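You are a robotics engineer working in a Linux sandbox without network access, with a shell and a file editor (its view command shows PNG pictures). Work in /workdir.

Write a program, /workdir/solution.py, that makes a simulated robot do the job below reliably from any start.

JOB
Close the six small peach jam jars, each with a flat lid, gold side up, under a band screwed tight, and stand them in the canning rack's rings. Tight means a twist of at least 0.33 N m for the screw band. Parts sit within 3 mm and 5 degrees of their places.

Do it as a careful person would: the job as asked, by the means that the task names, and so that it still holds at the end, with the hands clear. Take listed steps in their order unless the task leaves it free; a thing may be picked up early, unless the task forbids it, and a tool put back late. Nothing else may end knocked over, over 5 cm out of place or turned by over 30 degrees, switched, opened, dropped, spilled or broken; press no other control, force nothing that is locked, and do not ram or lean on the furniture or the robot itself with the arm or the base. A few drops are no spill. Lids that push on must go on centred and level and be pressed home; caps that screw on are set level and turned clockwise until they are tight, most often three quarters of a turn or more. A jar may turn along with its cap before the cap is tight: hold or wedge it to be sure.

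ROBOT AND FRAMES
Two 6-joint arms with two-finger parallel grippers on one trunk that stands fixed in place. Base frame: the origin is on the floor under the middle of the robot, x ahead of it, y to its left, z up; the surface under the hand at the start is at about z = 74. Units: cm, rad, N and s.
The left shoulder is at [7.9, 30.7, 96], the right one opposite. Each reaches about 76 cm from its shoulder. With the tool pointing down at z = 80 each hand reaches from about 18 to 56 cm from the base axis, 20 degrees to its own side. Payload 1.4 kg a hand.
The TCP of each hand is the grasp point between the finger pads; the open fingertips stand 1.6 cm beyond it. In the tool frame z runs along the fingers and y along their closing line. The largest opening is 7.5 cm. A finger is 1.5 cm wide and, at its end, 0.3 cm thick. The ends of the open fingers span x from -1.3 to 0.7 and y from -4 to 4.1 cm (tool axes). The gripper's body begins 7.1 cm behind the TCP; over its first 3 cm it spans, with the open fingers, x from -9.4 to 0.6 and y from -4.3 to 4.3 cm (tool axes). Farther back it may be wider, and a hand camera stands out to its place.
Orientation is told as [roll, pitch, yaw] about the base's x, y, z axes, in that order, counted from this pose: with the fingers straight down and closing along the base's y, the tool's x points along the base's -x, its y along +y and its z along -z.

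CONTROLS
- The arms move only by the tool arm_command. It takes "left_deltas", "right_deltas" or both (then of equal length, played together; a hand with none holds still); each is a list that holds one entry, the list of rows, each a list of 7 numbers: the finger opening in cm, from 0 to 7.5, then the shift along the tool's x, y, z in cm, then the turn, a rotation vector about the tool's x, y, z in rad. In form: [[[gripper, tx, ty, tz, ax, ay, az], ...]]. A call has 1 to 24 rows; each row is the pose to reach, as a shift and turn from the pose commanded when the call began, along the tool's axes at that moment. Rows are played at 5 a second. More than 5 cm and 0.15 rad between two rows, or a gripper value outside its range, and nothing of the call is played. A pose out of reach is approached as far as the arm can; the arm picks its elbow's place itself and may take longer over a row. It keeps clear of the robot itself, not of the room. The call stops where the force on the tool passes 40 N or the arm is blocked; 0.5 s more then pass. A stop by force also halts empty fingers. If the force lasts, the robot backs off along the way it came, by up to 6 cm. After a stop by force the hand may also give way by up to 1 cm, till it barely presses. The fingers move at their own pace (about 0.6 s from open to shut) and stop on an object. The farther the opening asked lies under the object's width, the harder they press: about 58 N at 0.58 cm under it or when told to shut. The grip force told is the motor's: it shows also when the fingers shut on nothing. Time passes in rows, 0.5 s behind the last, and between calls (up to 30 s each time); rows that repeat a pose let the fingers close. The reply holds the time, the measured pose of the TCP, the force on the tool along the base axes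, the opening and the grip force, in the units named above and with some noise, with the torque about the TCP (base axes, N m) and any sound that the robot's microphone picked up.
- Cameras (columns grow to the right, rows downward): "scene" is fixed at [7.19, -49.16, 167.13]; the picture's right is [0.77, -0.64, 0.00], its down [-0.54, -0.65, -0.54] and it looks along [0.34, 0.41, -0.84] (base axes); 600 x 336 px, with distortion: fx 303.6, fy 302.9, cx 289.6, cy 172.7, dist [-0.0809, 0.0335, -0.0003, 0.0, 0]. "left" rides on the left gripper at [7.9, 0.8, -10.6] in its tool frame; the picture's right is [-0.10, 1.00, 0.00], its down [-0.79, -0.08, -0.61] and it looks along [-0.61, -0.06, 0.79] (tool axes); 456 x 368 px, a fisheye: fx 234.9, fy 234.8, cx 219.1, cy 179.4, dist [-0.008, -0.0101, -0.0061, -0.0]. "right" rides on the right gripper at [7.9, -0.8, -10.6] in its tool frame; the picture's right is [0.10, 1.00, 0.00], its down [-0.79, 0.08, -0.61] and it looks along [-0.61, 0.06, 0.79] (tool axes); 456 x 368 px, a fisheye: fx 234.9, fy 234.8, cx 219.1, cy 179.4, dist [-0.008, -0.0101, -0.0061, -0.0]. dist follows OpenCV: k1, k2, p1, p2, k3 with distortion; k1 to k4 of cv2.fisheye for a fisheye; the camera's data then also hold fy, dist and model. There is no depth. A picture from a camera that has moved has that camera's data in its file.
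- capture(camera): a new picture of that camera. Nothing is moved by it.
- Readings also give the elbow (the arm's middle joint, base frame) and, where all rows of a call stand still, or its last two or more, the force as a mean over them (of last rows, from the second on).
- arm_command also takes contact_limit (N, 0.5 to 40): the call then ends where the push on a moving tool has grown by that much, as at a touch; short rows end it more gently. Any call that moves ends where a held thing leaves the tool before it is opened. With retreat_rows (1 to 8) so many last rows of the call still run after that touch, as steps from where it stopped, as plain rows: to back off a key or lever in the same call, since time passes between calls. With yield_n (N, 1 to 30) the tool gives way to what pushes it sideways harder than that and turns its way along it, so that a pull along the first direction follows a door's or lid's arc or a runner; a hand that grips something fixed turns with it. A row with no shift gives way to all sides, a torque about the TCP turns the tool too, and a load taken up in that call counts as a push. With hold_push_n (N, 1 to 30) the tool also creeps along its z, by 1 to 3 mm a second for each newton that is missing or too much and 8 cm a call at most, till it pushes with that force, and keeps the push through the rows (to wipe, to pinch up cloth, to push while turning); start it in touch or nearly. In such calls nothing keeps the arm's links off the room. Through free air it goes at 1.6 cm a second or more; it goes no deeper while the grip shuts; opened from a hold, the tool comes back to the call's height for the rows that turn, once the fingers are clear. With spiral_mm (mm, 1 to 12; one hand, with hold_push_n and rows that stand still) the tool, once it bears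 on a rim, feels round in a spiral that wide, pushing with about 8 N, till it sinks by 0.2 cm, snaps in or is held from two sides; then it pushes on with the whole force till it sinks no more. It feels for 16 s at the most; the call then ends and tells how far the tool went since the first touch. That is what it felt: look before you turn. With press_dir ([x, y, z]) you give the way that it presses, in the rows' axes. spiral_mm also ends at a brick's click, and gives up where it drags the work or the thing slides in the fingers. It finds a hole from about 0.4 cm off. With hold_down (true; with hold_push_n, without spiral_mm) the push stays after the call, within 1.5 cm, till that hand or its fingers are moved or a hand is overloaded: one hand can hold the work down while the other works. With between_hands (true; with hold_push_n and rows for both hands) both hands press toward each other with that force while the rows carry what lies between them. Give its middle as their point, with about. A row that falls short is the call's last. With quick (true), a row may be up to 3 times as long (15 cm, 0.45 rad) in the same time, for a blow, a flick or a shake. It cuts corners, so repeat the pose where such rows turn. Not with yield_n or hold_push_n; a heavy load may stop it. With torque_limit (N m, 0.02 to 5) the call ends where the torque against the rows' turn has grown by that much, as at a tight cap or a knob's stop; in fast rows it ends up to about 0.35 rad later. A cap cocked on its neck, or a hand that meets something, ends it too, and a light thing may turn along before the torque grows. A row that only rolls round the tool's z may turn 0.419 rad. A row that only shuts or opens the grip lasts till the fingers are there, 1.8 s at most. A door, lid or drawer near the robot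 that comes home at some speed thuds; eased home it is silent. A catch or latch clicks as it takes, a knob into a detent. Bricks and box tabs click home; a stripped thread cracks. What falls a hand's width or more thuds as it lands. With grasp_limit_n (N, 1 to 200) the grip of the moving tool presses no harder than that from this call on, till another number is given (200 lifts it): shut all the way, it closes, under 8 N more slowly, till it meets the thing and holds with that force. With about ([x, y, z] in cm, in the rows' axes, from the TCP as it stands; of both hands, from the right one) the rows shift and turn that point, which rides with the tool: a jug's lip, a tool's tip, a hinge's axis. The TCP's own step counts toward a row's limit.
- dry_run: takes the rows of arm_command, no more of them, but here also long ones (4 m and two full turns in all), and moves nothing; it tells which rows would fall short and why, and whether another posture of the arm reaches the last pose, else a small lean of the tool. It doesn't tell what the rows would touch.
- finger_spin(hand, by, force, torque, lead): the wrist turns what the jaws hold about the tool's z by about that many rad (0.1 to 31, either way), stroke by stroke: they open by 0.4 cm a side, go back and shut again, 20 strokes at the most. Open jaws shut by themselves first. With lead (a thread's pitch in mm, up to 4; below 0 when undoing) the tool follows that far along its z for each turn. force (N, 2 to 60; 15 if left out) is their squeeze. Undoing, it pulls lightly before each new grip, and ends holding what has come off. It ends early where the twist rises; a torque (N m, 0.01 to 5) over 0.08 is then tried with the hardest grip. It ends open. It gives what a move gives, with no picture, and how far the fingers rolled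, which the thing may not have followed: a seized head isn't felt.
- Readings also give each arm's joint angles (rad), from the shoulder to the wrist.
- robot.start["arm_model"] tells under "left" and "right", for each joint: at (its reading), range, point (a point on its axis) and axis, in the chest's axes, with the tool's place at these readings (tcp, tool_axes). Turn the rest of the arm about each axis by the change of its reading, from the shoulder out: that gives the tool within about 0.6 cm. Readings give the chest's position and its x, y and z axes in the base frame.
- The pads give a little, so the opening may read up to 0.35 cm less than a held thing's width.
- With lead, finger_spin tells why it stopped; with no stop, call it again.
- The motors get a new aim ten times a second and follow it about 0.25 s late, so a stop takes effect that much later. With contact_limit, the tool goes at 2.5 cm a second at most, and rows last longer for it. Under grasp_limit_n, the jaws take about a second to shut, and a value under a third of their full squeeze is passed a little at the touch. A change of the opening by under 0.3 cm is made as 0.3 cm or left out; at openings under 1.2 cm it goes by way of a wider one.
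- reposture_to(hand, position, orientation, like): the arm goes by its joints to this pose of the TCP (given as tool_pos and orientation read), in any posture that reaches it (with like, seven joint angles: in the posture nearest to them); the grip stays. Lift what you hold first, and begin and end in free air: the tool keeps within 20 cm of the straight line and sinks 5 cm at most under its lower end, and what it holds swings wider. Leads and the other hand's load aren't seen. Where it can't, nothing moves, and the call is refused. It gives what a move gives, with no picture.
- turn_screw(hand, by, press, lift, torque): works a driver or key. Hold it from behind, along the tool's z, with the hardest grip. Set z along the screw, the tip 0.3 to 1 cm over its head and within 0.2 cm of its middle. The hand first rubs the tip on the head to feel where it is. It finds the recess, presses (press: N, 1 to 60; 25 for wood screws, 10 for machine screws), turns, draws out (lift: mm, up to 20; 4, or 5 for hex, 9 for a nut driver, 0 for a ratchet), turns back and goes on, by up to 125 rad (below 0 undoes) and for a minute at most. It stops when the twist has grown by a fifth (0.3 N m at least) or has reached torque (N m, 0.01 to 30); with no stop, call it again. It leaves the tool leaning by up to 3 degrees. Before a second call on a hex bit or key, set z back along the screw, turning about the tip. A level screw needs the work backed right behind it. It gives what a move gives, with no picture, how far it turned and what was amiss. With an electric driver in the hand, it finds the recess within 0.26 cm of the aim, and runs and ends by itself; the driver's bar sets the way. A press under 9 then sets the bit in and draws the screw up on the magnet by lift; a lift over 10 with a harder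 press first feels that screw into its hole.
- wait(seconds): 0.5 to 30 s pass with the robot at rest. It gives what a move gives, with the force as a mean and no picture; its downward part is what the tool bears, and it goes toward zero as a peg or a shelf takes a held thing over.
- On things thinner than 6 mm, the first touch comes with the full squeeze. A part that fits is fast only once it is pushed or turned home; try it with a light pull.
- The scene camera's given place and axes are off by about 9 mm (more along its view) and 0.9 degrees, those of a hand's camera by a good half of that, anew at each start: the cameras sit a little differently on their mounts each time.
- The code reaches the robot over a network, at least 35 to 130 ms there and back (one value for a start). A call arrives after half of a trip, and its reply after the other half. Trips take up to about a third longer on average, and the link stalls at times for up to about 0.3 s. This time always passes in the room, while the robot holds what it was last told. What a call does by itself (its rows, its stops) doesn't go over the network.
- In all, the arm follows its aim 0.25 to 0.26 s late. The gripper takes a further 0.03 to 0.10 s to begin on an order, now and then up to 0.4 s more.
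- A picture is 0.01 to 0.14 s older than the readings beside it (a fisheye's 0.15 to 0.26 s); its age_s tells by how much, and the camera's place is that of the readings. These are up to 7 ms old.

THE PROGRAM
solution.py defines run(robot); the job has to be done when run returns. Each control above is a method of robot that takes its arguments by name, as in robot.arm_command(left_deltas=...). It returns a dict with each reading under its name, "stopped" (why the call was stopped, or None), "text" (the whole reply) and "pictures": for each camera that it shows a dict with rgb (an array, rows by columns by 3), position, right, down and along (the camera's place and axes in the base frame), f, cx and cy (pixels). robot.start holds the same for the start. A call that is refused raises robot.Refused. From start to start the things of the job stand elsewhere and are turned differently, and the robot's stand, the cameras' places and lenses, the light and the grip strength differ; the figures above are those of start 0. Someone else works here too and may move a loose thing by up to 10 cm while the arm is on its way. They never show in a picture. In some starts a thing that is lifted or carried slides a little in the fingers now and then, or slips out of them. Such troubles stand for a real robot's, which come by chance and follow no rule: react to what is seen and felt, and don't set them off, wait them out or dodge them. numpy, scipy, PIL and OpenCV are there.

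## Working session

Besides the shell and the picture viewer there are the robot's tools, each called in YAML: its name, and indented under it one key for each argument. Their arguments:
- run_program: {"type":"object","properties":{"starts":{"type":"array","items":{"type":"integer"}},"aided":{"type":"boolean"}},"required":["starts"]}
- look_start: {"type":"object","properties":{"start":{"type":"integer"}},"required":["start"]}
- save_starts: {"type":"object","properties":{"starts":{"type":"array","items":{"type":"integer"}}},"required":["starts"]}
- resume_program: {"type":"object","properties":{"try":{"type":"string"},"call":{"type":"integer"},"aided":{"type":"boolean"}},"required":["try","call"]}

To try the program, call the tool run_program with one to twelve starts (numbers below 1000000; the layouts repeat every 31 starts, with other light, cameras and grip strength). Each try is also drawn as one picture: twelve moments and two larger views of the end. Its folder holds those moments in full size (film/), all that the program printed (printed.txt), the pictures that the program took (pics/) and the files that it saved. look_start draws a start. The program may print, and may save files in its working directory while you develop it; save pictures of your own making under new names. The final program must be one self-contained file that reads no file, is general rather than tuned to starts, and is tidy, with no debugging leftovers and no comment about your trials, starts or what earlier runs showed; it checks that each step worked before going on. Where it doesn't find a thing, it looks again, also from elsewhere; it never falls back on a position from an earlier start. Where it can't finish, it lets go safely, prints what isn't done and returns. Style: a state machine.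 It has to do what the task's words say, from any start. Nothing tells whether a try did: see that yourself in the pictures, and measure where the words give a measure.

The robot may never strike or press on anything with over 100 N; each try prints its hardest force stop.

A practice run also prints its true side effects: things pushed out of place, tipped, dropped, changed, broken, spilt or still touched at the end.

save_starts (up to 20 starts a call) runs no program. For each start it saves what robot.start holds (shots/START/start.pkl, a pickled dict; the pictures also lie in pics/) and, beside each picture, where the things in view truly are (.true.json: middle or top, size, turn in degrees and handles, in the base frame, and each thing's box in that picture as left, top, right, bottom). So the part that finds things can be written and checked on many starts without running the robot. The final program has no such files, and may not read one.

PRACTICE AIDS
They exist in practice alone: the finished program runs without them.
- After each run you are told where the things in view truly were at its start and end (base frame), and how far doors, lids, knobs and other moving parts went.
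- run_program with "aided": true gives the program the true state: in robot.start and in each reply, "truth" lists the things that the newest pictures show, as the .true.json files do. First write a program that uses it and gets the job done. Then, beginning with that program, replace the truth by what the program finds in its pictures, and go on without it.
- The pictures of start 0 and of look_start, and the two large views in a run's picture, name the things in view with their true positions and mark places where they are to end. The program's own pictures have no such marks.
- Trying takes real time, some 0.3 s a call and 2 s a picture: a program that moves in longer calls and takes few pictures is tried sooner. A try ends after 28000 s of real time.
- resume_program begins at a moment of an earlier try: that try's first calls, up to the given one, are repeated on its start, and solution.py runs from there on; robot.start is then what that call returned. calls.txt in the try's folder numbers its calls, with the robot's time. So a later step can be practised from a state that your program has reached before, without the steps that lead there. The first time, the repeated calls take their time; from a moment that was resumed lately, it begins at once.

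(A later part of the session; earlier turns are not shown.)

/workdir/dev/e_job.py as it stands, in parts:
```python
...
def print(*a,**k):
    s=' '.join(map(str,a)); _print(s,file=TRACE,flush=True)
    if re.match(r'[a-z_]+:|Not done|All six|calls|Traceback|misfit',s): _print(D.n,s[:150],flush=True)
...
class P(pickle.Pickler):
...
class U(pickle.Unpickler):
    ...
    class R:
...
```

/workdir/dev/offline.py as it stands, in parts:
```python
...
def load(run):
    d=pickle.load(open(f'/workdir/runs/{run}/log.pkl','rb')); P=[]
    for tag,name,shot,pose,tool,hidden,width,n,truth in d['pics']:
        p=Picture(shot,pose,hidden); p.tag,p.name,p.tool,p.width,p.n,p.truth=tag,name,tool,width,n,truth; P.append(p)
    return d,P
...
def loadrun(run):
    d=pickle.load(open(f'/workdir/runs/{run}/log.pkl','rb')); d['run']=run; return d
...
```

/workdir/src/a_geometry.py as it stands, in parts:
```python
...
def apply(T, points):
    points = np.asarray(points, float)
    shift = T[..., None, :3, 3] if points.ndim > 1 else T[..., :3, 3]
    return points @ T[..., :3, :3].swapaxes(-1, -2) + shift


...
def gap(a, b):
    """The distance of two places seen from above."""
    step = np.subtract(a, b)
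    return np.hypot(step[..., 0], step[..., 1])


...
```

run_program:
  starts: [2,3,7,14,11,13,18,5]
  aided: true

```text
start 2: the program ran to its end; ended at 2286 s after 1239 calls; force stops 0; side effects: none; picture: runs/027_start2/film.png
truly, at the start (base frame, cm): canning rack middle [44.7, 15.6, 75.6], turned -7.0 degrees; small peach jam jar middle [62.7, 56.6, 78.9], turned -141.0 degrees; flat jam lid middle [48.5, -8.3, 76.0], turned 171.0 degrees; small peach jam jar middle [42.8, 59.6, 78.9], turned 41.0 degrees; flat jam lid middle [46.9, -18.1, 76.0], turned 171.0 degrees; small peach jam jar middle [41.0, 32.4, 78.9], turned -174.0 degrees; flat jam lid middle [45.3, -28.0, 76.0], turned 171.0 degrees; small peach jam jar middle [48.9, 48.2, 78.9], turned 90.0 degrees; flat jam lid middle [58.4, -9.9, 76.0], turned 171.0 degrees; small peach jam jar middle [61.7, 33.9, 78.9], turned -87.0 degrees; flat jam lid middle [56.8, -19.8, 76.0], turned 171.0 degrees; small peach jam jar middle [52.4, 35.7, 78.9], turned 82.0 degrees; flat jam lid middle [55.1, -29.6, 76.0], turned 171.0 degrees; screw band middle [33.2, -6.1, 74.8], turned -104.0 degrees; screw band middle [30.2, 32.2, 74.8], turned -79.0 degrees; screw band middle [31.2, -26.3, 74.8], turned -179.0 degrees
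truly, at the end (base frame, cm): canning rack middle [44.7, 15.6, 75.6], turned -7.0 degrees; small peach jam jar middle [35.5, 21.5, 79.4], turned 73.0 degrees; flat jam lid middle [44.2, 10.9, 84.3], turned 120.0 degrees; small peach jam jar middle [34.7, 12.0, 79.4], turned -139.0 degrees; flat jam lid middle [54.7, 19.3, 84.3], turned 125.0 degrees; small peach jam jar middle [53.8, 9.9, 79.4], turned 58.0 degrees; flat jam lid middle [53.8, 9.9, 84.3], turned 136.0 degrees; small peach jam jar middle [45.2, 20.4, 79.4], turned -51.0 degrees; flat jam lid middle [35.5, 21.5, 84.3], turned 131.0 degrees; small peach jam jar middle [44.1, 10.9, 79.4], turned 143.0 degrees; flat jam lid middle [34.7, 12.1, 84.3], turned 122.0 degrees; small peach jam jar middle [54.8, 19.3, 79.4], turned -43.0 degrees; flat jam lid middle [45.2, 20.4, 84.3], turned 158.0 degrees; screw band middle [54.8, 19.3, 83.9], turned -72.0 degrees; screw band middle [45.2, 20.4, 83.9], turned -14.0 degrees; screw band middle [53.8, 9.9, 83.9], turned -66.0 degrees
42 misfit [(9, 0.58), (9, 0.74)]
1239 All six jars are closed tight and stand in the rack.
1239 calls 1239 setbacks 0 cpu 23

start 3: the program ran to its end; ended at 3284 s after 1826 calls; force stops 0; side effects: none; picture: runs/027_start3/film.png
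truly, at the start (base frame, cm): canning rack middle [48.8, 8.7, 75.6], turned -90.0 degrees; small peach jam jar middle [52.1, 61.5, 78.9], turned -67.0 degrees; flat jam lid middle [50.9, -15.1, 76.0], turned 172.0 degrees; small peach jam jar middle [52.2, 45.7, 78.9], turned 146.0 degrees; flat jam lid middle [49.4, -25.0, 76.0], turned 172.0 degrees; small peach jam jar middle [52.0, 32.9, 78.9], turned 162.0 degrees; flat jam lid middle [48.0, -34.9, 76.0], turned 172.0 degrees; small peach jam jar middle [71.7, 49.2, 78.9], turned 66.0 degrees; flat jam lid middle [60.8, -16.5, 76.0], turned 172.0 degrees; small peach jam jar middle [63.1, 33.1, 78.9], turned 85.0 degrees; flat jam lid middle [59.3, -26.4, 76.0], turned 172.0 degrees; small peach jam jar middle [63.6, 20.6, 78.9], turned -172.0 degrees; flat jam lid middle [57.9, -36.3, 76.0], turned 172.0 degrees; screw band middle [31.5, 6.3, 74.8], turned 122.0 degrees; screw band middle [33.2, 25.6, 74.8], turned -111.0 degrees; screw band middle [31.7, -18.9, 74.8], turned 166.0 degrees
truly, at the end (base frame, cm): canning rack middle [48.9, 8.9, 75.6], turned -91.0 degrees; small peach jam jar middle [44.0, -0.7, 79.4], turned 92.0 degrees; small peach jam jar middle [53.7, 18.6, 79.4], turned 14.0 degrees; flat jam lid middle [53.7, 8.7, 84.3], turned 129.0 degrees; small peach jam jar middle [53.7, 8.8, 79.4], turned 29.0 degrees; flat jam lid middle [53.5, -1.0, 84.3], turned 105.0 degrees; small peach jam jar middle [44.2, 9.0, 79.4], turned -85.0 degrees; flat jam lid middle [44.2, 9.0, 84.3], turned 139.0 degrees; small peach jam jar middle [40.2, -12.8, 77.4], turned -66.0 degrees; flat jam lid middle [43.9, -0.7, 84.3], turned 118.0 degrees; small peach jam jar middle [53.4, -1.0, 79.4],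 turned 27.0 degrees; flat jam lid middle [53.7, 18.7, 84.3], turned 180.0 degrees; screw band middle [44.3, -10.9, 77.6], turned 114.0 degrees; screw band middle [53.7, 18.6, 83.9], turned -91.0 degrees; screw band middle [53.4, -1.0, 83.9], turned 178.0 degrees; screw band middle [44.0, -0.7, 83.9], turned 140.0 degrees
42 misfit [(9, 0.55), (9, 1.03)]
144 put_lid: the right hand does not hold the lid
629 stand_in_rack: stopped in row 11 (left hand): the held thing left the tool; the commanded pose is now the measured one
751 put_lid: the open jar is not where it was
877 put_lid: the open jar is not where it was
1005 put_lid: the open jar is not where it was
1826 Not done: 1 of the jars are not closed tight, 1 do not stand in the rack.
1826 calls 1826 setbacks 5 cpu 69

start 7: the program ran to its end; ended at 21 s after 11 calls; force stops 0; side effects: none; picture: runs/027_start7/film.png
truly, at the start (base frame, cm): canning rack middle [38.5, 5.0, 75.6], turned -90.0 degrees; small peach jam jar middle [60.6, 34.2, 78.9], turned -25.0 degrees; flat jam lid middle [36.4, -16.2, 76.0], turned 179.0 degrees; small peach jam jar middle [33.7, 40.1, 78.9], turned -178.0 degrees; flat jam lid middle [36.2, -26.1, 76.0], turned 179.0 degrees; small peach jam jar middle [20.3, 19.1, 78.9], turned -60.0 degrees; flat jam lid middle [35.9, -36.1, 76.0], turned 179.0 degrees; small peach jam jar middle [55.2, 48.9, 78.9], turned -123.0 degrees; flat jam lid middle [46.4, -16.4, 76.0], turned 179.0 degrees; small peach jam jar middle [52.8, 19.1, 78.9], turned -1.0 degrees; flat jam lid middle [46.2, -26.4, 76.0], turned 179.0 degrees; small peach jam jar middle [37.3, 29.5, 78.9], turned -120.0 degrees; flat jam lid middle [45.9, -36.4, 76.0], turned 179.0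 degrees; screw band middle [22.9, -4.9, 74.8], turned 13.0 degrees; screw band middle [22.2, 32.6, 74.8], turned 15.0 degrees; screw band middle [21.3, -30.8, 74.8], turned 148.0 degrees
truly, at the end (base frame, cm): canning rack middle [38.5, 5.0, 75.6], turned -90.0 degrees; small peach jam jar middle [60.6, 34.2, 78.9], turned -25.0 degrees; flat jam lid middle [36.4, -16.2, 76.0], turned 179.0 degrees; small peach jam jar middle [33.7, 40.1, 78.9], turned -178.0 degrees; flat jam lid middle [36.2, -26.1, 76.0], turned 179.0 degrees; small peach jam jar middle [20.3, 19.1, 78.9], turned -60.0 degrees; flat jam lid middle [35.9, -36.1, 76.0], turned 179.0 degrees; small peach jam jar middle [55.2, 48.9, 78.9], turned -123.0 degrees; flat jam lid middle [46.4, -16.4, 76.0], turned 179.0 degrees; small peach jam jar middle [52.8, 19.1, 78.9], turned -1.0 degrees; flat jam lid middle [46.2, -26.4, 76.0], turned 179.0 degrees; small peach jam jar middle [37.3, 29.5, 78.9], turned -120.0 degrees; flat jam lid middle [45.9, -36.4, 76.0], turned 179.0 degrees; screw band middle [22.9, -4.9, 74.8], turned 13.0 degrees; screw band middle [22.2, 32.6, 74.8], turned 15.0 degrees; screw band middle [21.3, -30.8, 74.8], turned 148.0 degrees
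11 calibrate: the left arm has fallen short
11 Not done: 6 of the jars are not closed tight, 6 do not stand in the rack.
11 calls 11 setbacks 1 cpu 1

start 14: the program ran to its end; ended at 24 s after 11 calls; force stops 0; side effects: none; picture: runs/027_start14/film.png
truly, at the start (base frame, cm): canning rack middle [40.6, 19.8, 75.6], turned -89.0 degrees; small peach jam jar middle [33.9, 70.8, 78.9], turned 120.0 degrees; flat jam lid middle [32.8, -3.2, 76.0], turned 175.0 degrees; small peach jam jar middle [39.4, 58.9, 78.9], turned 133.0 degrees; flat jam lid middle [31.9, -13.2, 76.0], turned 175.0 degrees; small peach jam jar middle [33.2, 47.1, 78.9], turned -179.0 degrees; flat jam lid middle [31.1, -23.2, 76.0], turned 175.0 degrees; small peach jam jar middle [49.6, 65.7, 78.9], turned 10.0 degrees; flat jam lid middle [42.8, -4.1, 76.0], turned 175.0 degrees; small peach jam jar middle [63.0, 49.8, 78.9], turned -132.0 degrees; flat jam lid middle [41.9, -14.1, 76.0], turned 175.0 degrees; small peach jam jar middle [49.3, 43.7, 78.9], turned -177.0 degrees; flat jam lid middle [41.0, -24.0, 76.0], turned 175.0 degrees; screw band middle [19.5, -22.1, 74.8], turned -7.0 degrees; screw band middle [23.2, 47.6, 74.8], turned 98.0 degrees; screw band middle [59.2, -8.5, 74.8], turned -36.0 degrees
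truly, at the end (base frame, cm): canning rack middle [40.6, 19.8, 75.6], turned -89.0 degrees; small peach jam jar middle [33.9, 70.8, 78.9], turned 120.0 degrees; flat jam lid middle [32.8, -3.2, 76.0], turned 175.0 degrees; small peach jam jar middle [39.4, 58.9, 78.9], turned 133.0 degrees; flat jam lid middle [31.9, -13.2, 76.0], turned 175.0 degrees; small peach jam jar middle [33.2, 47.1, 78.9], turned -179.0 degrees; flat jam lid middle [31.1, -23.2, 76.0], turned 175.0 degrees; small peach jam jar middle [49.6, 65.7, 78.9], turned 10.0 degrees; flat jam lid middle [42.8, -4.1, 76.0], turned 175.0 degrees; small peach jam jar middle [63.0, 49.8, 78.9], turned -132.0 degrees; flat jam lid middle [41.9, -14.1, 76.0], turned 175.0 degrees; small peach jam jar middle [49.3, 43.7, 78.9], turned -177.0 degrees; flat jam lid middle [41.0, -24.0, 76.0], turned 175.0 degrees; screw band middle [23.2, 47.6, 74.8], turned 98.0 degrees; screw band middle [59.2, -8.5, 74.8], turned -36.0 degrees; screw band middle [22.4, 34.7, 74.8], turned -97.0 degrees
11 calibrate: the left arm has fallen short
11 Not done: 6 of the jars are not closed tight, 6 do not stand in the rack.
11 calls 11 setbacks 1 cpu 1

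start 11: the program ran to its end; ended at 24 s after 11 calls; force stops 0; side effects: none; picture: runs/027_start11/film.png
truly, at the start (base frame, cm): canning rack middle [43.4, 19.3, 75.6], turned -93.0 degrees; small peach jam jar middle [44.4, 63.8, 78.9], turned -135.0 degrees; flat jam lid middle [38.5, -2.5, 76.0], turned 180.0 degrees; small peach jam jar middle [26.2, 38.3, 78.9], turned -3.0 degrees; flat jam lid middle [38.5, -12.5, 76.0], turned 180.0 degrees; small peach jam jar middle [43.3, 43.4, 78.9], turned 103.0 degrees; flat jam lid middle [38.5, -22.5, 76.0], turned 180.0 degrees; small peach jam jar middle [61.4, 63.2, 78.9], turned 36.0 degrees; flat jam lid middle [48.5, -2.5, 76.0], turned 180.0 degrees; small peach jam jar middle [46.4, 52.8, 78.9], turned -171.0 degrees; flat jam lid middle [48.5, -12.5, 76.0], turned 180.0 degrees; small peach jam jar middle [57.4, 44.4, 78.9], turned 6.0 degrees; flat jam lid middle [48.5, -22.5, 76.0], turned 180.0 degrees; screw band middle [26.6, 12.2, 74.8], turned -165.0 degrees; screw band middle [26.3, 25.0, 74.8], turned -16.0 degrees; screw band middle [22.6, -6.9, 74.8], turned -46.0 degrees
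truly, at the end (base frame, cm): canning rack middle [43.4, 19.3, 75.6], turned -93.0 degrees; small peach jam jar middle [44.4, 63.8, 78.9], turned -135.0 degrees; flat jam lid middle [38.5, -2.5, 76.0], turned 180.0 degrees; small peach jam jar middle [26.2, 38.3, 78.9], turned -3.0 degrees; flat jam lid middle [38.5, -12.5, 76.0], turned 180.0 degrees; small peach jam jar middle [43.3, 43.4, 78.9], turned 103.0 degrees; flat jam lid middle [38.5, -22.5, 76.0], turned 180.0 degrees; small peach jam jar middle [61.4, 63.2, 78.9], turned 36.0 degrees; flat jam lid middle [48.5, -2.5, 76.0], turned 180.0 degrees; small peach jam jar middle [46.4, 52.8, 78.9], turned -171.0 degrees; flat jam lid middle [48.5, -12.5, 76.0], turned 180.0 degrees; small peach jam jar middle [57.4, 44.4, 78.9], turned 6.0 degrees; flat jam lid middle [48.5, -22.5, 76.0], turned 180.0 degrees; screw band middle [26.6, 12.2, 74.8], turned -165.0 degrees; screw band middle [26.3, 25.0, 74.8], turned -16.0 degrees; screw band middle [22.6, -6.9, 74.8], turned -46.0 degrees
11 calibrate: the left arm has fallen short
11 Not done: 6 of the jars are not closed tight, 6 do not stand in the rack.
11 calls 11 setbacks 1 cpu 1

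start 13: the program ran to its end; ended at 18 s after 9 calls; force stops 0; side effects: none; picture: runs/027_start13/film.png
truly, at the start (base frame, cm): canning rack middle [33.8, 11.2, 75.6], turned 178.0 degrees; small peach jam jar middle [31.3, 55.8, 78.9], turned -106.0 degrees; flat jam lid middle [33.5, -7.5, 76.0], turned 180.0 degrees; small peach jam jar middle [19.6, 27.1, 78.9], turned 100.0 degrees; flat jam lid middle [33.5, -17.5, 76.0], turned 180.0 degrees; small peach jam jar middle [43.3, 46.8, 78.9], turned 3.0 degrees; flat jam lid middle [33.5, -27.5, 76.0], turned 180.0 degrees; small peach jam jar middle [51.4, 61.3, 78.9], turned -115.0 degrees; flat jam lid middle [43.5, -7.5, 76.0], turned 180.0 degrees; small peach jam jar middle [45.3, 30.8, 78.9], turned 112.0 degrees; flat jam lid middle [43.5, -17.5, 76.0], turned 180.0 degrees; small peach jam jar middle [54.3, 42.0, 78.9], turned -170.0 degrees; flat jam lid middle [43.5, -27.5, 76.0], turned 180.0 degrees; screw band middle [53.2, -16.6, 74.8], turned -12.0 degrees; screw band middle [29.4, 38.0, 74.8], turned -18.0 degrees; screw band middle [23.8, -17.8, 74.8], turned -24.0 degrees
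truly, at the end (base frame, cm): canning rack middle [33.8, 11.2, 75.6], turned 178.0 degrees; small peach jam jar middle [31.3, 55.8, 78.9], turned -106.0 degrees; flat jam lid middle [33.5, -7.5, 76.0], turned 180.0 degrees; small peach jam jar middle [19.6, 27.1, 78.9], turned 100.0 degrees; flat jam lid middle [33.5, -17.5, 76.0], turned 180.0 degrees; small peach jam jar middle [43.3, 46.8, 78.9], turned 3.0 degrees; flat jam lid middle [33.5, -27.5, 76.0], turned 180.0 degrees; small peach jam jar middle [51.4, 61.3, 78.9], turned -115.0 degrees; flat jam lid middle [43.5, -7.5, 76.0], turned 180.0 degrees; small peach jam jar middle [45.3, 30.8, 78.9], turned 112.0 degrees; flat jam lid middle [43.5, -17.5, 76.0], turned 180.0 degrees; small peach jam jar middle [54.3, 42.0, 78.9], turned -170.0 degrees; flat jam lid middle [43.5, -27.5, 76.0], turned 180.0 degrees; screw band middle [53.2, -16.6, 74.8], turned -12.0 degrees; screw band middle [29.4, 38.0, 74.8], turned -18.0 degrees; screw band middle [23.8, -17.8, 74.8], turned -24.0 degrees
9 calibrate: the left arm has fallen short
9 Not done: 6 of the jars are not closed tight, 6 do not stand in the rack.
9 calls 9 setbacks 1 cpu 0

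start 18: the program ran to its end; ended at 19 s after 10 calls; force stops 0; side effects: none; picture: runs/027_start18/film.png
truly, at the start (base frame, cm): canning rack middle [40.3, 13.6, 75.6], turned -90.0 degrees; small peach jam jar middle [31.9, 64.7, 78.9], turned 119.0 degrees; flat jam lid middle [33.1, -13.2, 76.0], turned -171.0 degrees; small peach jam jar middle [22.2, 47.0, 78.9], turned -147.0 degrees; flat jam lid middle [34.6, -23.1, 76.0], turned -171.0 degrees; small peach jam jar middle [33.7, 39.7, 78.9], turned -167.0 degrees; flat jam lid middle [36.2, -33.0, 76.0], turned -171.0 degrees; small peach jam jar middle [49.7, 56.4, 78.9], turned 2.0 degrees; flat jam lid middle [43.0, -11.7, 76.0], turned -171.0 degrees; small peach jam jar middle [62.3, 44.8, 78.9], turned -121.0 degrees; flat jam lid middle [44.5, -21.6, 76.0], turned -171.0 degrees; small peach jam jar middle [48.3, 39.0, 78.9], turned -164.0 degrees; flat jam lid middle [46.1, -31.5, 76.0], turned -171.0 degrees; screw band middle [20.1, 1.8, 74.8], turned -95.0 degrees; screw band middle [21.1, 35.4, 74.8], turned -170.0 degrees; screw band middle [23.2, -16.3, 74.8], turned 101.0 degrees
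truly, at the end (base frame, cm): canning rack middle [40.3, 13.6, 75.6], turned -90.0 degrees; small peach jam jar middle [31.9, 64.7, 78.9], turned 119.0 degrees; flat jam lid middle [33.1, -13.2, 76.0], turned -171.0 degrees; small peach jam jar middle [22.2, 47.0, 78.9], turned -147.0 degrees; flat jam lid middle [34.6, -23.1, 76.0], turned -171.0 degrees; small peach jam jar middle [33.7, 39.7, 78.9], turned -167.0 degrees; flat jam lid middle [36.2, -33.0, 76.0], turned -171.0 degrees; small peach jam jar middle [49.7, 56.4, 78.9], turned 2.0 degrees; flat jam lid middle [43.0, -11.7, 76.0], turned -171.0 degrees; small peach jam jar middle [62.3, 44.8, 78.9], turned -121.0 degrees; flat jam lid middle [44.5, -21.6, 76.0], turned -171.0 degrees; small peach jam jar middle [48.3, 39.0, 78.9], turned -164.0 degrees; flat jam lid middle [46.1, -31.5, 76.0], turned -171.0 degrees; screw band middle [20.1, 1.8, 74.8], turned -95.0 degrees; screw band middle [21.1, 35.4, 74.8], turned -170.0 degrees; screw band middle [23.2, -16.3, 74.8], turned 101.0 degrees
10 calibrate: the left arm has fallen short
10 Not done: 6 of the jars are not closed tight, 6 do not stand in the rack.
10 calls 10 setbacks 1 cpu 1

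start 5: the program ran to its end; ended at 2072 s after 1168 calls; force stops 0; side effects: none; picture: runs/027_start5/film.png
truly, at the start (base frame, cm): canning rack middle [48.6, 8.7, 75.6], turned -89.0 degrees; small peach jam jar middle [51.3, 44.0, 78.9], turned 32.0 degrees; flat jam lid middle [44.2, -16.8, 76.0], turned 176.0 degrees; small peach jam jar middle [30.8, 16.5, 78.9], turned -146.0 degrees; flat jam lid middle [43.5, -26.8, 76.0], turned 176.0 degrees; small peach jam jar middle [63.6, 18.4, 78.9], turned -176.0 degrees; flat jam lid middle [42.7, -36.8, 76.0], turned 176.0 degrees; small peach jam jar middle [65.2, 59.5, 78.9], turned 154.0 degrees; flat jam lid middle [54.2, -17.6, 76.0], turned 176.0 degrees; small peach jam jar middle [63.3, 33.3, 78.9], turned 124.0 degrees; flat jam lid middle [53.5, -27.5, 76.0], turned 176.0 degrees; small peach jam jar middle [48.8, 30.9, 78.9], turned -163.0 degrees; flat jam lid middle [52.7, -37.5, 76.0], turned 176.0 degrees; screw band middle [30.5, -8.2, 74.8], turned 151.0 degrees; screw band middle [32.0, 28.4, 74.8], turned -8.0 degrees; screw band middle [30.5, -22.0, 74.8], turned 100.0 degrees
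truly, at the end (base frame, cm): canning rack middle [48.6, 8.7, 75.6], turned -89.0 degrees; small peach jam jar middle [43.7, 8.6, 79.4], turned -113.0 degrees; flat jam lid middle [43.9, -1.1, 84.3], turned 90.0 degrees; small peach jam jar middle [53.5, -1.0, 79.4], turned 62.0 degrees; flat jam lid middle [53.5, 8.9, 84.3], turned 140.0 degrees; small peach jam jar middle [44.0, -1.1, 79.4], turned 28.0 degrees; flat jam lid middle [53.5, -1.0, 84.3], turned 108.0 degrees; small peach jam jar middle [43.5, 18.4, 79.4], turned 5.0 degrees; flat jam lid middle [43.4, 18.5, 84.3], turned 139.0 degrees; small peach jam jar middle [53.2, 18.5, 79.4], turned 2.0 degrees; flat jam lid middle [43.7, 8.6, 84.3], turned 141.0 degrees; small peach jam jar middle [53.4, 8.9, 79.4], turned 63.0 degrees; flat jam lid middle [53.1, 18.5, 84.3], turned 170.0 degrees; screw band middle [44.0, -1.1, 83.9], turned 165.0 degrees; screw band middle [53.2, 18.5, 83.9], turned -8.0 degrees; screw band middle [53.4, 8.9, 83.9], turned 157.0 degrees
42 misfit [(9, 0.7), (9, 0.74)]
1168 All six jars are closed tight and stand in the rack.
1168 calls 1168 setbacks 0 cpu 18
```

```bash
cd /workdir && python - <<'EOF'
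import pickle,numpy as np
for s in (7,14,11,13,18):
    d=pickle.load(open(f'runs/027_start{s}/log.pkl','rb'))
    n,c,kw,r=d['log'][-1]
    print(s,n,len(kw['left_deltas'][0]),r['text'][:420].replace('\n',' | '),'\n   ',r['left_joint angles'])
EOF
cat tmp/tr.sh tmp/ev.py; sed -n '1,400p' runs/027_start3/trace.txt | grep -n "^[0-9]" | head -70
```

```text
7 11 9 time: 20.9 | left_tool_pos: [22.87, 14.82, 91.66] | left_orientation: [-0.159, -0.754, -0.45] | left_contact_force: [-0.7, 0.0, 1.5] | left_wrist_torque: [-0.01, 0.04, 0.06] | left_finger_gap: 7.51 | left_gripper_force: 0.0 | left_joint angles: [0.714, -0.744, 0.0, 2.693, 0.424, 1.595, 0.192] | left_elbow: [-6.0, 40.4, 115.41] | left hand out of reach, approached as far as the arm can: row 6 (row 6: the arm would meet the robot's body 
    [0.714, -0.744, 0.0, 2.693, 0.424, 1.595, 0.192]
14 11 17 time: 24.1 | left_tool_pos: [27.89, 22.95, 93.26] | left_orientation: [0.098, -0.81, -0.419] | left_contact_force: [0.4, -0.1, 1.1] | left_wrist_torque: [0.01, -0.01, 0.02] | left_finger_gap: 7.5 | left_gripper_force: 0.0 | left_joint angles: [0.36, -0.782, 0.0, 2.663, 0.447, 1.627, -0.042] | left_elbow: [-9.5, 35.79, 114.7] | left hand out of reach, approached as far as the arm can: row 13 (row 13: the arm would meet the robot's body 
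    [0.36, -0.782, 0.0, 2.663, 0.447, 1.627, -0.042]
11 11 15 time: 23.8 | left_tool_pos: [27.87, 23.03, 92.22] | left_orientation: [0.105, -0.811, -0.419] | left_contact_force: [0.4, 0.9, 0.3] | left_wrist_torque: [0.0, -0.03, 0.03] | left_finger_gap: 7.5 | left_gripper_force: 0.0 | left_joint angles: [0.363, -0.78, 0.0, 2.707, 0.401, 1.634, -0.038] | left_elbow: [-9.5, 35.89, 114.82] | left hand out of reach, approached as far as the arm can: row 12 (row 12: the arm would meet the robot's body 
    [0.363, -0.78, 0.0, 2.707, 0.401, 1.634, -0.038]
13 9 11 time: 17.7 | left_tool_pos: [19.42, 18.95, 92.72] | left_orientation: [-0.471, -0.539, 0.199] | left_contact_force: [1.4, 0.4, 0.0] | left_wrist_torque: [0.0, -0.03, 0.01] | left_finger_gap: 7.5 | left_gripper_force: 0.0 | left_joint angles: [0.497, -1.018, 0.0, 2.69, 0.771, 1.517, 0.583] | left_elbow: [-12.01, 39.81, 109.9] | left hand out of reach, approached as far as the arm can: row 10 (row 10: the arm would meet the robot's body 
    [0.497, -1.018, 0.0, 2.69, 0.771, 1.517, 0.583]
18 10 9 time: 19.1 | left_tool_pos: [24.22, 19.72, 91.96] | left_orientation: [-0.374, -0.646, 0.14] | left_contact_force: [-0.5, 0.6, 0.1] | left_wrist_torque: [0.01, 0.06, 0.01] | left_finger_gap: 7.5 | left_gripper_force: 0.1 | left_joint angles: [0.41, -0.829, 0.0, 2.695, 0.545, 1.552, 0.429] | left_elbow: [-10.01, 36.98, 113.79] | left hand out of reach, approached as far as the arm can: row 3 (row 3: the arm would meet the robot's body; 
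    [0.41, -0.829, 0.0, 2.695, 0.545, 1.552, 0.429]
#!/bin/bash
# tr.sh run from to [grep-v pattern]
awk -v a=${2:-0} -v b=${3:-99999} '{n=$1+0; if($1 ~ /^[0-9]+$/) k=n} k>=a && k<=b' /workdir/runs/$1/trace.txt | grep -Ev "${4:-^$}" | sed -E 's/  +/ /g; s/\[ /[/g; s/ \]/]/g; s/true-est /T/; s/([ \[-])0\./\1./g; s/\/1\.00//; s/ t0$//; s/(\.[0-9]{2})[0-9]+/\1/g' | cut -c1-150
exec(open('dev/offline.py').read())
d=loadrun(sys.argv[1]); a,b=int(sys.argv[2]),int(sys.argv[3]); h=sys.argv[4]
for n,c,kw,r in d['log']:
    if a<=n<=b:
        k=[x for x in kw if 'deltas' in x]
        rows=np.array(kw[k[0]][0]) if k else None
        print(n,k[0][0] if k else c,len(rows) if k else '',rows[-1] if k else '',{x:y for x,y in kw.items() if 'deltas' not in x} or '','pos',np.array(r[h+'_tool_pos']),'F',np.array(r[h+'_contact_force']),'w',r[h+'_finger_gap'],r[h+'_gripper_force'],r.get('stopped') or '',r.get('sound') or '')
1:0 CALIBRATE 
3:48 SURVEY 
5:80 SHIFT left open jar [63.52 19.95 74.  ] lean 0.60 0.0 > [30.62 -6.2  74.  ] 0.0
11:106 PUT_LID right lid [ 47.4  -35.43  75.8 ] lean 0.00 0.0 > [30.67 -6.36 83.65] 0.0
27:144 RECOVER 
28:149 SURVEY 
30:181 PUT_BAND right band [ 31.11 -19.25  74.  ] lean 0.00 0.0 > [30.22 -5.63 83.3 ] 1.9
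49:228 START_THREAD 
52:233 SCREW_TIGHT 
58:267 STAND_IN_RACK right closed jar [29.66 -7.07 73.94] lean 0.60 0.0 > [53.35 -1.64 74.55] 0.0
65:300 CHECK_IN_RING 
69:302 SHIFT left open jar [52.03 32.33 74.  ] lean 0.30 0.0 > [ 29.72 -16.2   74.  ] 0.0
75:329 PUT_LID right lid [ 48.92 -25.51  75.8 ] lean 0.00 0.0 > [ 29.76 -16.41  83.65] 0.0
88:360 PUT_BAND right band [ 34.42 -39.22  74.  ] lean 0.00 0.0 > [ 29.74 -15.99  83.53] 1.9
98:383 START_THREAD 
101:388 SCREW_TIGHT 
107:423 STAND_IN_RACK left closed jar [ 28.79 -15.98  73.98] lean 0.45 0.0 > [53.49  8.01 74.55] 0.0
114:471 CHECK_IN_RING 
118:473 CENTRE_IN_RING 
123:491 CHECK_IN_RING 
127:493 SHIFT left open jar [63.09 32.36 74.  ] lean 0.60 0.0 > [ 29.72 -16.2   74.  ] 0.0
133:516 PUT_LID right lid [ 50.47 -15.62  75.8 ] lean 0.15 0.0 > [ 29.78 -16.44  83.65] 0.0
146:549 PUT_BAND right band [31.19  6.1  74.  ] lean 0.00 0.0 > [ 29.91 -16.21  83.26] 1.9
156:571 START_THREAD 
159:576 SCREW_TIGHT 
165:615 STAND_IN_RACK left closed jar [ 29.81 -16.63  73.96] lean 0.30 0.0 > [53.63 17.66 74.55] 0.0
172:629 RECOVER 
174:634 SURVEY 
176:730 PUT_LID right lid [ 57.29 -36.91  75.8 ] lean 0.30 0.0 > [ 39.73 -14.4   83.65] 0.0
186:751 RECOVER 
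188:763 SURVEY 
190:859 PUT_LID right lid [ 58.82 -27.02  75.8 ] lean 0.30 0.0 > [ 39.67 -14.45  83.65] 0.0
200:877 RECOVER 
202:890 SURVEY 
204:986 PUT_LID right lid [ 60.31 -17.13  75.8 ] lean 0.45 0.0 > [ 39.38 -14.49  83.65] 0.0
214:1005 RECOVER 
216:1016 SURVEY 
218:1112 SHIFT left open jar [52.32 45.18 74.  ] lean 0.30 0.0 > [29.72 -6.2  74.  ] 0.0
224:1140 PUT_LID right lid [ 57.35 -36.93  75.8 ] lean 0.30 0.0 > [29.76 -6.21 83.65] 0.25
237:1173 SHIFT left band [33.07 25.3  74.  ] lean 0.00 0.0 > [29.72  7.8  74.  ] 0.25
244:1195 PUT_BAND right band [29.7   7.85 74.  ] lean 0.00 0.0 > [29.72 -5.81 83.28] 1.9
254:1225 START_THREAD 
257:1230 SCREW_TIGHT 
263:1266 STAND_IN_RACK left closed jar [28.78 -6.48 74.  ] lean 0.30 0.0 > [53.63 17.66 74.55] 0.0
270:1296 CHECK_IN_RING 
274:1298 CENTRE_IN_RING 
279:1322 CHECK_IN_RING 
283:1324 SHIFT left open jar [52.32 61.01 74.  ] lean 0.45 0.0 > [29.72 -6.2  74.  ] 0.0
289:1349 PUT_LID right lid [ 58.64 -27.09  75.8 ] lean 0.30 0.0 > [29.75 -6.4  83.65] 0.25
307:1398 SHIFT left band [35.5  36.23 74.  ] lean 0.00 0.0 > [29.72  7.8  74.  ] 0.25
314:1421 PUT_BAND right band [29.69  7.82 74.  ] lean 0.00 0.0 > [29.81 -6.   83.28] 1.9
324:1445 START_THREAD 
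327:1450 SCREW_TIGHT 
333:1485 STAND_IN_RACK right closed jar [28.81 -6.82 73.97] lean 0.30 0.0 > [43.75 -1.5  74.55] 0.0
340:1526 CHECK_IN_RING 
344:1528 CENTRE_IN_RING 
349:1550 CHECK_IN_RING 
353:1552 SHIFT left open jar [71.89 48.46 74.  ] lean 1.05 0.0 > [29.72 -6.2  74.  ] 0.0
359:1578 PUT_LID right lid [ 60.4 -17.2  75.8] lean 0.45 0.0 > [29.74 -6.35 83.65] 0.25
372:1607 SHIFT left band [34.31 58.97 74.  ] lean 0.00 0.0 > [29.72  7.8  74.  ] 0.25
379:1630 PUT_BAND right band [29.58  7.84 74.  ] lean 0.00 0.0 > [29.84 -5.96 83.25] 1.9
389:1658 START_THREAD 
392:1663 SCREW_TIGHT 
398:1700 STAND_IN_RACK left closed jar [28.97 -6.37 73.99] lean 0.30 0.0 > [43.89  8.15 74.55] 0.0
```

```bash
cd /workdir && tmp/tr.sh 027_start3 106 149; tmp/tr.sh 027_start3 615 634;  python tmp/ev.py 027_start3 620 633 left; python - <<'EOF'
import pickle,numpy as np
d=pickle.load(open(f'/workdir/runs/027_start13/log.pkl','rb'))
print(d['log'][-1][3]['text'][300:])
EOF
grep -n "62[0-9]\b" runs/027_start3/calls.txt | head
```

```text
106 PUT_LID right lid [47.4 -35.43 75.8] lean .00 .0 > [30.67 -6.36 83.65] .0
 110 locate LID d[-.02 .02 -.] s0.85 T[-.12 -.09 .]
 113 last_loo LID d[.13 -.21 .05] s0.89 T[-.24 .11 -.04]
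 117 grasp [47.5 -35.63 75.84] F[-.8 .4 .8] M[. .04 -.01] w6.57
 118 lift [47.29 -35.62 77.77] F[.1 .3 -1.] M[-.01 -.01 .01] w6.57
 119 check_ho LID d[-.12 .04 -.] s0.65 T[-.13 .18 -.19] t1
 121 locate JAR d[.01 .2 -.05] s0.77 T[.1 -. .05]
 121 check_ho LID d[.01 .02 -.01] s0.85 T[.01 -.12 .06]
 124 hover_over [30.72 -6.12 84.66] F[.2 .4 .2] M[-.04 .03 .02] w6.57
 125 jam [.15 -.13 .] T[-.05 .13 .05]
 131 release [30.66 -6.18 84.04] F[-.2 .5 4.9] M[-.09 -.13 -.03] w6.57
 133 lay_lid F[.6 .5 -.6] M[.05 -.01 -.02] w7.47
 135 locate LID d[-.39 .46 -.11] s0.91 T[-.01 -.16 .06] t3
 137 locate LID d[-.07 -.11 -.08] s0.94 T[.06 -.04 .03] t3
 140 last_loo LID d[.23 -.04 .05] s0.84 T[-.16 -. -.02] t3
put_lid: the right hand does not hold the lid
144 RECOVER 
149 SURVEY 
 {'open jar': 5, 'jar with a lid': 1, 'lid': 5, 'band': 6} ledge 15.8
615 STAND_IN_RACK left closed jar [29.81 -16.63 73.96] lean .30 .0 > [53.63 17.66 74.55] .0
 619 locate BAND_ON_JAR d[-.12 -.42 .14] s0.81 T[.03 .41 -.14]
 621 last_loo BAND_ON_JAR d[.09 .16 .13] s0.88 T[-.06 .25 -.27]
 626 grasp [29.77 -16.91 74.27] F[1. -2.2 -.3] M[.11 -.06 -.02] w7.22
 628 lift [29.88 -16.83 76.56] F[-1.3 .5 -5.1] M[.03 -.01 -.02] w7.22
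 [629] stopped: stopped in row 11 (left hand): the held thing left the tool; the commanded pose is now the measured one
stand_in_rack: stopped in row 11 (left hand): the held thing left the tool; the commanded pose is now the measured one
629 RECOVER 
 630 release [32.4 -17.96 90.34] F[-.2 1.2 .2] M[-.04 -.03 -.02] w0.0
634 SURVEY 
 {'open jar': 4, 'closed jar': 2, 'lid': 3, 'band': 3} ledge 15.8
620 l 6 [ 7.5  -0.03 -0.16  7.81  0.01  0.15  0.01]  pos [ 30.73 -17.91  86.89] F [-2.8  3.6  0.1] w 7.5 0.1  
622 l 4 [ 7.5   0.3   0.13 -0.04 -0.    0.   -0.  ]  pos [ 30.6  -17.53  86.09] F [ 0.8 -0.7 -0.8] w 7.5 0.1  
623 l 4 [ 7.5  -0.31  0.09 -0.69 -0.   -0.01 -0.  ]  pos [ 30.78 -17.58  86.9 ] F [-0.7  0.4 -0.2] w 7.5 0.1  
624 l 6 [ 7.5   0.33 -0.1   1.    0.   -0.    0.  ]  pos [ 30.61 -17.67  85.98] F [ 1.8 -3.2  0.3] w 7.5 0.1  
625 l 7 [ 7.5   2.14  0.05  1.8   0.    0.   -0.  ]  pos [ 30.06 -16.34  83.52] F [ 0.8 -1.3 -0.4] w 7.5 0.0  
626 l 2 [0. 0. 0. 0. 0. 0. 0.] {'grasp_limit_n': 200} pos [ 30.04 -16.34  83.52] F [ 1.  -2.2 -0.3] w 7.22 50.0  
627 l 7 [ 0.   -2.34  0.17 -3.97 -0.   -0.06  0.  ]  pos [ 30.19 -16.31  85.9 ] F [-1.3  0.5 -5.1] w 7.22 50.0  
629 l 24 [  0.     9.42  30.98 -14.02  -0.25  -0.    -0.61]  pos [ 32.   -15.94  99.45] F [-0.2  1.2  0.2] w 0.0 38.8 stopped in row 11 (left hand): the held thing left the tool; the commanded pose is now the measured one 
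631 l 2 [7.5 0.  0.  0.  0.  0.  0. ] {'grasp_limit_n': 200} pos [ 31.99 -15.95  99.76] F [-0.4  1.  -0.4] w 7.5 0.1  
632 l 4 [ 7.5   2.05 -0.09  1.47  0.    0.08  0.  ]  pos [ 31.44 -14.96  97.06] F [ 2.4 -3.5  0.5] w 7.5 0.1  
633 l 24 [  7.5   47.01  28.61 -19.86  -0.47   0.2   -1.46]  pos [31.82 43.41 97.94] F [-1.   0.4 -1.5] w 7.5 0.1  
81, 109.9]
left hand out of reach, approached as far as the arm can: row 10 (row 10: the arm would meet the robot's body; short by 0.5 cm and 0.035 rad)
right_tool_pos: [23.01, -52.07, 97.26]
right_orientation: [-0.005, -0.208, -0.902]
right_contact_force: [0.2, 0.4, 0.0]
right_wrist_torque: [-0.01, -0.01, -0.07]
right_finger_gap: 7.5
right_gripper_force: 0.0
right_joint angles: [-0.911, 0.0, 0.0, 1.841, 1.093, 1.574, -0.007]
right_elbow: [7.2, -31.6, 122.41]
left joints allow a turn about the tool's z of: [0.0, -1.222]
chest position: [0.0, -0.01, 96.01]
chest axes: [[1.0, 0.0, 0.0], [0.0, 1.0, 0.0], [0.0, 0.0, 1.0]]
341:341 621.2 s arm_command
342:342 622.6 s arm_command
343:343 624.0 s arm_command
344:344 625.4 s arm_command
345:345 626.9 s arm_command
346:346 628.9 s arm_command
347:347 629.5 s capture
620:620 1122.1 s arm_command
621:621 1122.7 s capture
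622:622 1124.1 s arm_command
```

```bash
cd /workdir && grep -l "left the tool" runs/02*/trace.txt; grep -h -B8 "\] stopped.*left the tool" runs/025*/trace.txt | grep -E "^[0-9]|stopped" | cut -c1-140; python tmp/ev.py 027_start3 122 144 right; cat tmp/v.py; rm -f tmp/a.png; python tmp/v.py 027_start3 2 130,90,330,290 125 131 135 140
```

```text
runs/025_start2/trace.txt
runs/025_start3/trace.txt
runs/027_start3/trace.txt
1088 RECOVER 
1096 SURVEY 
1160 STAND_IN_RACK left closed jar [ 28.39 -10.96  74.  ] lean 0.30 0.0 > [33.85 12.09 74.55] 0.25
  [1174] stopped: stopped in row 10 (left hand): the held thing left the tool; the commanded pose is now the measured one
  [583] stopped: stopped in row 10 (right hand): the torque grew by the amount asked; the commanded pose is now the measured one
604 STAND_IN_RACK left closed jar [ 29.16 -16.64  74.09] lean 0.30 0.0 > [53.56 17.72 74.55] 0.0
  [621] stopped: stopped in row 8 (left hand): the held thing left the tool; the commanded pose is now the measured one
122 r 6 [ 0.    6.24 -0.6   5.29 -0.    0.   -0.01]  pos [30.51 -5.42 86.81] F [1.4 0.2 1.2] w 6.57 10.1  
123 r 4 [ 0.    0.04 -0.11  0.84 -0.   -0.    0.  ]  pos [30.62 -5.43 86.3 ] F [-0.2  0.5  0.2] w 6.57 10.2  
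124 r 4 [ 0.    0.11 -0.01  0.33  0.    0.01  0.  ]  pos [30.58 -5.46 86.03] F [0.2 0.4 0.2] w 6.57 10.3  
126 r 4 [ 0.    0.06 -0.01  0.38 -0.    0.    0.  ]  pos [30.4  -5.52 85.56] F [0.1 0.  0.6] w 6.57 10.5  
127 r 4 [ 0.   -0.11 -0.09  0.29 -0.   -0.   -0.  ]  pos [30.46 -5.51 85.42] F [-0.6 -0.1  2. ] w 6.57 9.9  
128 r 4 [ 0.   -0.07 -0.05  0.15 -0.   -0.   -0.  ]  pos [30.51 -5.54 85.41] F [-0.2 -0.3  2.2] w 6.57 9.8  
129 r 4 [ 0.   -0.05  0.01  0.14 -0.   -0.   -0.  ]  pos [30.51 -5.52 85.41] F [0.6 0.6 3.5] w 6.57 10.0  
130 r 4 [ 0.   -0.04 -0.    0.14 -0.   -0.   -0.  ]  pos [30.52 -5.51 85.4 ] F [-0.2  0.5  4.9] w 6.57 10.0  
132 r 2 [7.5 0.  0.  0.  0.  0.  0. ] {'grasp_limit_n': 200} pos [30.54 -5.5  85.37] F [0.2 1.3 4.2] w 7.47 0.0  
133 r 8 [ 7.5  -0.07  0.12 -3.    0.   -0.   -0.  ]  pos [30.55 -5.47 87.3 ] F [ 0.6  0.5 -0.6] w 7.47 0.0  
134 r 5 [ 7.5  -2.78  1.06 -4.83  0.   -0.15 -0.01]  pos [31.87 -3.13 92.21] F [-0.7 -0.6 -0.3] w 7.47 0.3  
136 r 5 [ 7.5  -1.17  0.71  0.78 -0.    0.15 -0.01]  pos [32.43 -1.74 92.16] F [-0.6 -1.9  0.1] w 7.47 0.1  
138 r 6 [ 7.5   4.37 -0.92  5.36  0.    0.01 -0.  ]  pos [29.79 -5.15 86.37] F [ 0.6  1.3 -0.3] w 7.47 0.1  
139 r 4 [ 7.5  -0.11 -0.16 -0.24  0.   -0.02 -0.  ]  pos [30.   -5.15 86.61] F [ 0.3  0.5 -0.8] w 7.47 0.1  
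141 r 6 [ 7.5  -0.07 -0.24  0.65  0.    0.    0.01]  pos [30.31 -5.08 86.39] F [-0.8  0.6  0.4] w 7.47 0.0  
142 r 4 [ 7.5   0.19 -0.05  0.43 -0.    0.02  0.01]  pos [30.23 -5.27 85.95] F [0.5 0.2 0.1] w 7.47 0.0  
143 r 6 [ 7.5   0.01  0.01  0.9  -0.   -0.    0.  ]  pos [30.26 -5.21 85.1 ] F [-0.4 -0.1  0.6] w 7.47 0.1  
144 r 2 [0. 0. 0. 0. 0. 0. 0.] {'grasp_limit_n': 12} pos [30.34 -5.35 85.  ] F [-0.7 -0.2  0.3] w 6.91 12.7  
# v.py run scale box n n n ...
exec(open('dev/offline.py').read())
d=loadrun(sys.argv[1]); s=int(sys.argv[2]); box=None if sys.argv[3]=='-' else tuple(map(int,sys.argv[3].split(',')))
ims=[show(pic(d,int(n)),[],s,box) for n in sys.argv[4:]]
per=max(1,1400//ims[0].shape[1]); ims+=[0*ims[0]]*(-len(ims)%per if len(ims)>per else 0)
cv2.imwrite('tmp/a.png',np.vstack([np.hstack(ims[i:i+per]) for i in range(0,len(ims),per)]))
```

View /workdir/tmp/a.png

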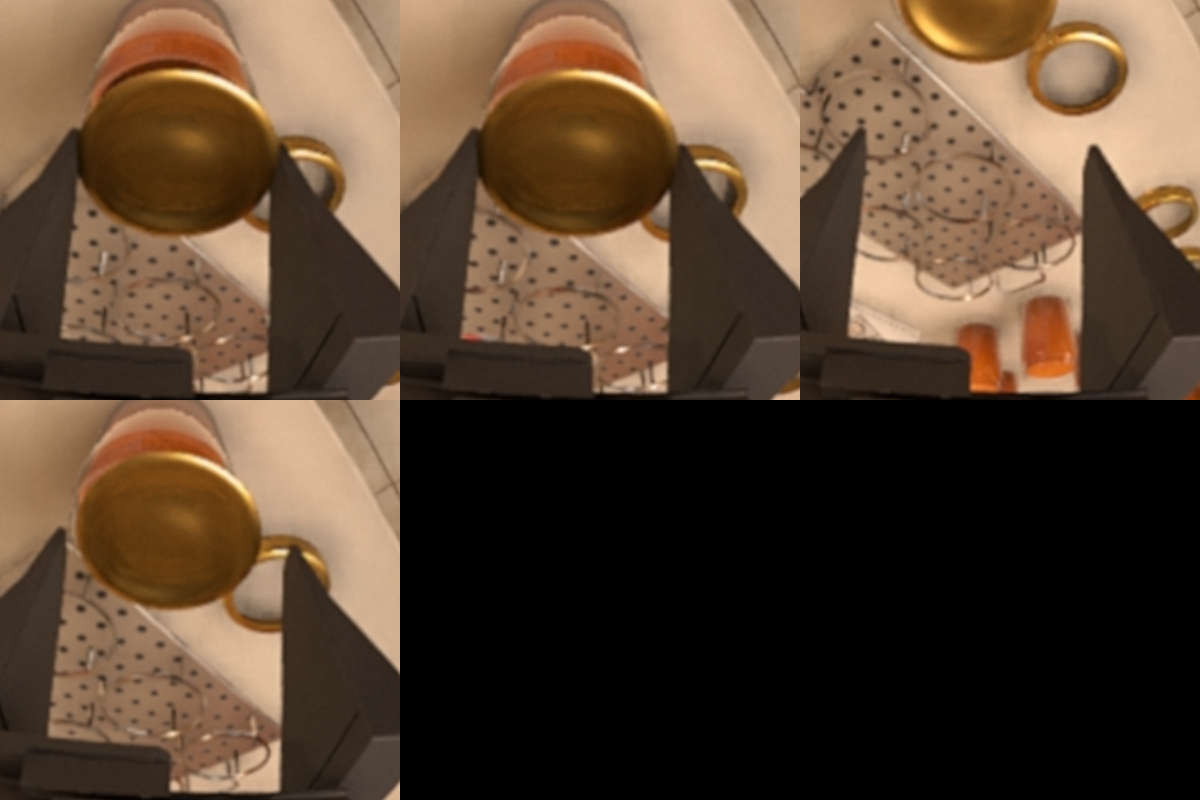

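```bash
cd /workdir && cat > tmp/lids.py <<'EOF'
exec(open('dev/offline.py').read())
for run in sys.argv[1:]:
    d=loadrun(run); P=d['pics']; L={n:r for n,c,kw,r in d['log']}
    lines=open(f'runs/{run}/trace.txt').read().split('\n')
    for i,l in enumerate(lines):
        if ' lay_lid' in l:
            n=int(lines[i-1].split()[0]); rel=lines[i-1]
            k=[j for j,p in enumerate(P) if p[0]==n][0]; 
            def pair(p,near):
                T=p[6]; lid=min((t for t in T if 'lid' in t['name']),key=lambda t:gap(apply(d['M'],t['centre']),near)); jar=min((t for t in T if 'jam jar' in t['name']),key=lambda t:gap(apply(d['M'],t['centre']),near))
                return np.array([*lid['centre'][:2],lid['foot_top_z'][0]]),np.array(jar['centre']),lid['tilt']
            near=P[k][4][:3,3]; a=pair(P[k],near); b=pair(P[k+1],near); R=P[k][4][:3,:3]
            print(run,n,P[k][1][0],'lean %.2f'%np.arccos(-R[2,2]),'before lid-jar',((a[0]-a[1])*[1,1,0]@R)[:2],'z %.2f t%d'%(a[0][2],a[2]),'after',((b[0]-b[1])*[1,1,0]@R)[:2],'z %.2f t%d'%(b[0][2],b[2]),'jar moved %.2f'%gap(a[1],b[1]),' '.join(rel.split()[2:]).split('M[')[0])
EOF
python tmp/lids.py 027_start2 027_start3 027_start5
```

```text
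027_start2 129 r lean 0.01 before lid-jar [0.09 0.05] z 84.00 t0 after [-0.09 -0.05] z 83.60 t0 jar moved 0.00 [ 30.53 -15.67 83.93] F[ 0. -0.4 0.8] 
027_start2 290 r lean 0.00 before lid-jar [0.09 0.04] z 83.80 t0 after [-0.09 -0.04] z 83.60 t0 jar moved 0.00 [ 28.6 -18.92 83.76] F[ 0.1 -0.2 0.3] 
027_start2 437 r lean 0.15 before lid-jar [-0.07  0.07] z 84.00 t1 after [-0.07  0.07] z 83.60 t0 jar moved 0.00 [28.72 -9.7 84.03] F[ 0.3 -0.9 -0.2] 
027_start2 619 r lean 0.14 before lid-jar [0.07 0.07] z 83.90 t0 after [0.07 0.07] z 83.60 t0 jar moved 0.00 [28.68 -9.97 83.91] F[-0.2 0.5 0.2] 
027_start2 797 r lean 0.29 before lid-jar [-0.06  0.07] z 84.00 t0 after [-0.06  0.07] z 83.60 t0 jar moved 0.00 [28.68 -9.68 83.98] F[-0.7 -0.3 0.1] 
027_start2 1045 r lean 0.45 before lid-jar [-0.06  0.08] z 84.00 t0 after [-0.06  0.08] z 83.60 t0 jar moved 0.00 [ 28.77 -10.03 84. ] F[0.1 0. 0.7] 
027_start3 131 r lean 0.00 before lid-jar [0.22 0.21] z 84.10 t0 after [0.08 0.49] z 83.60 t3 jar moved 0.10 [30.66 -6.18 84.04] F[-0.2 0.5 4.9] 
027_start3 356 r lean 0.00 before lid-jar [0.04 0.14] z 84.40 t0 after [0. 0.] z 83.60 t0 jar moved 0.00 [ 29.85 -15.96 84.16] F[ 0.2 0.8 -0.2] 
027_start3 545 r lean 0.15 before lid-jar [0.09 0.05] z 84.00 t0 after [ 0.05 -0.09] z 83.60 t0 jar moved 0.00 [ 29.88 -16.09 83.92] F[0.3 0.4 0.4] 
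027_start3 1169 r lean 0.30 before lid-jar [-0.03  0.14] z 83.90 t0 after [ 0.03 -0.14] z 83.60 t0 jar moved 0.00 [29.66 -5.78 83.85] F[-0.4 -0.5 -0.7] 
027_start3 1375 r lean 0.30 before lid-jar [ 0.43 -0.03] z 84.30 t0 after [ 0.3  -0.07] z 83.60 t2 jar moved 0.00 [29.71 -6.05 83.9 ] F[ 0. -0.9 1.2] 
027_start3 1603 r lean 0.46 before lid-jar [-0.03  0.14] z 84.00 t1 after [ 0.03 -0.14] z 83.60 t0 jar moved 0.00 [29.76 -5.89 83.99] F[-0.8 0. 1.7] 
027_start5 127 r lean 0.00 before lid-jar [0. 0.] z 83.90 t1 after [0. 0.] z 83.60 t0 jar moved 0.00 [30. 4.87 83.83] F[-0.8 -0.1 -0.3] 
027_start5 288 r lean 0.00 before lid-jar [-0.03  0.14] z 84.10 t1 after [-0.06 -0.08] z 83.60 t0 jar moved 0.00 [30.01 5.02 84.1 ] F[-1.1 0.2 -0.3] 
027_start5 436 r lean 0.00 before lid-jar [-0.06 -0.08] z 84.10 t1 after [ 0.03 -0.14] z 83.60 t0 jar moved 0.00 [30.37 4.94 84.07] F[-0.7 0.2 0.3] 
027_start5 601 r lean 0.15 before lid-jar [0. 0.] z 84.10 t1 after [0. 0.] z 83.60 t0 jar moved 0.00 [30.38 -9.28 84.09] F[-0.5 0.1 0.1] 
027_start5 803 r lean 0.15 before lid-jar [0. 0.] z 83.90 t1 after [0. 0.] z 83.60 t0 jar moved 0.00 [30.16 -9.02 83.94] F[-1. -0.5 -1.1] 
027_start5 978 r lean 0.30 before lid-jar [0.07 0.06] z 84.00 t1 after [0.07 0.06] z 83.60 t0 jar moved 0.00 [30.23 -9.35 83.99] F[ 0. -0.2 -0.1] 
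```

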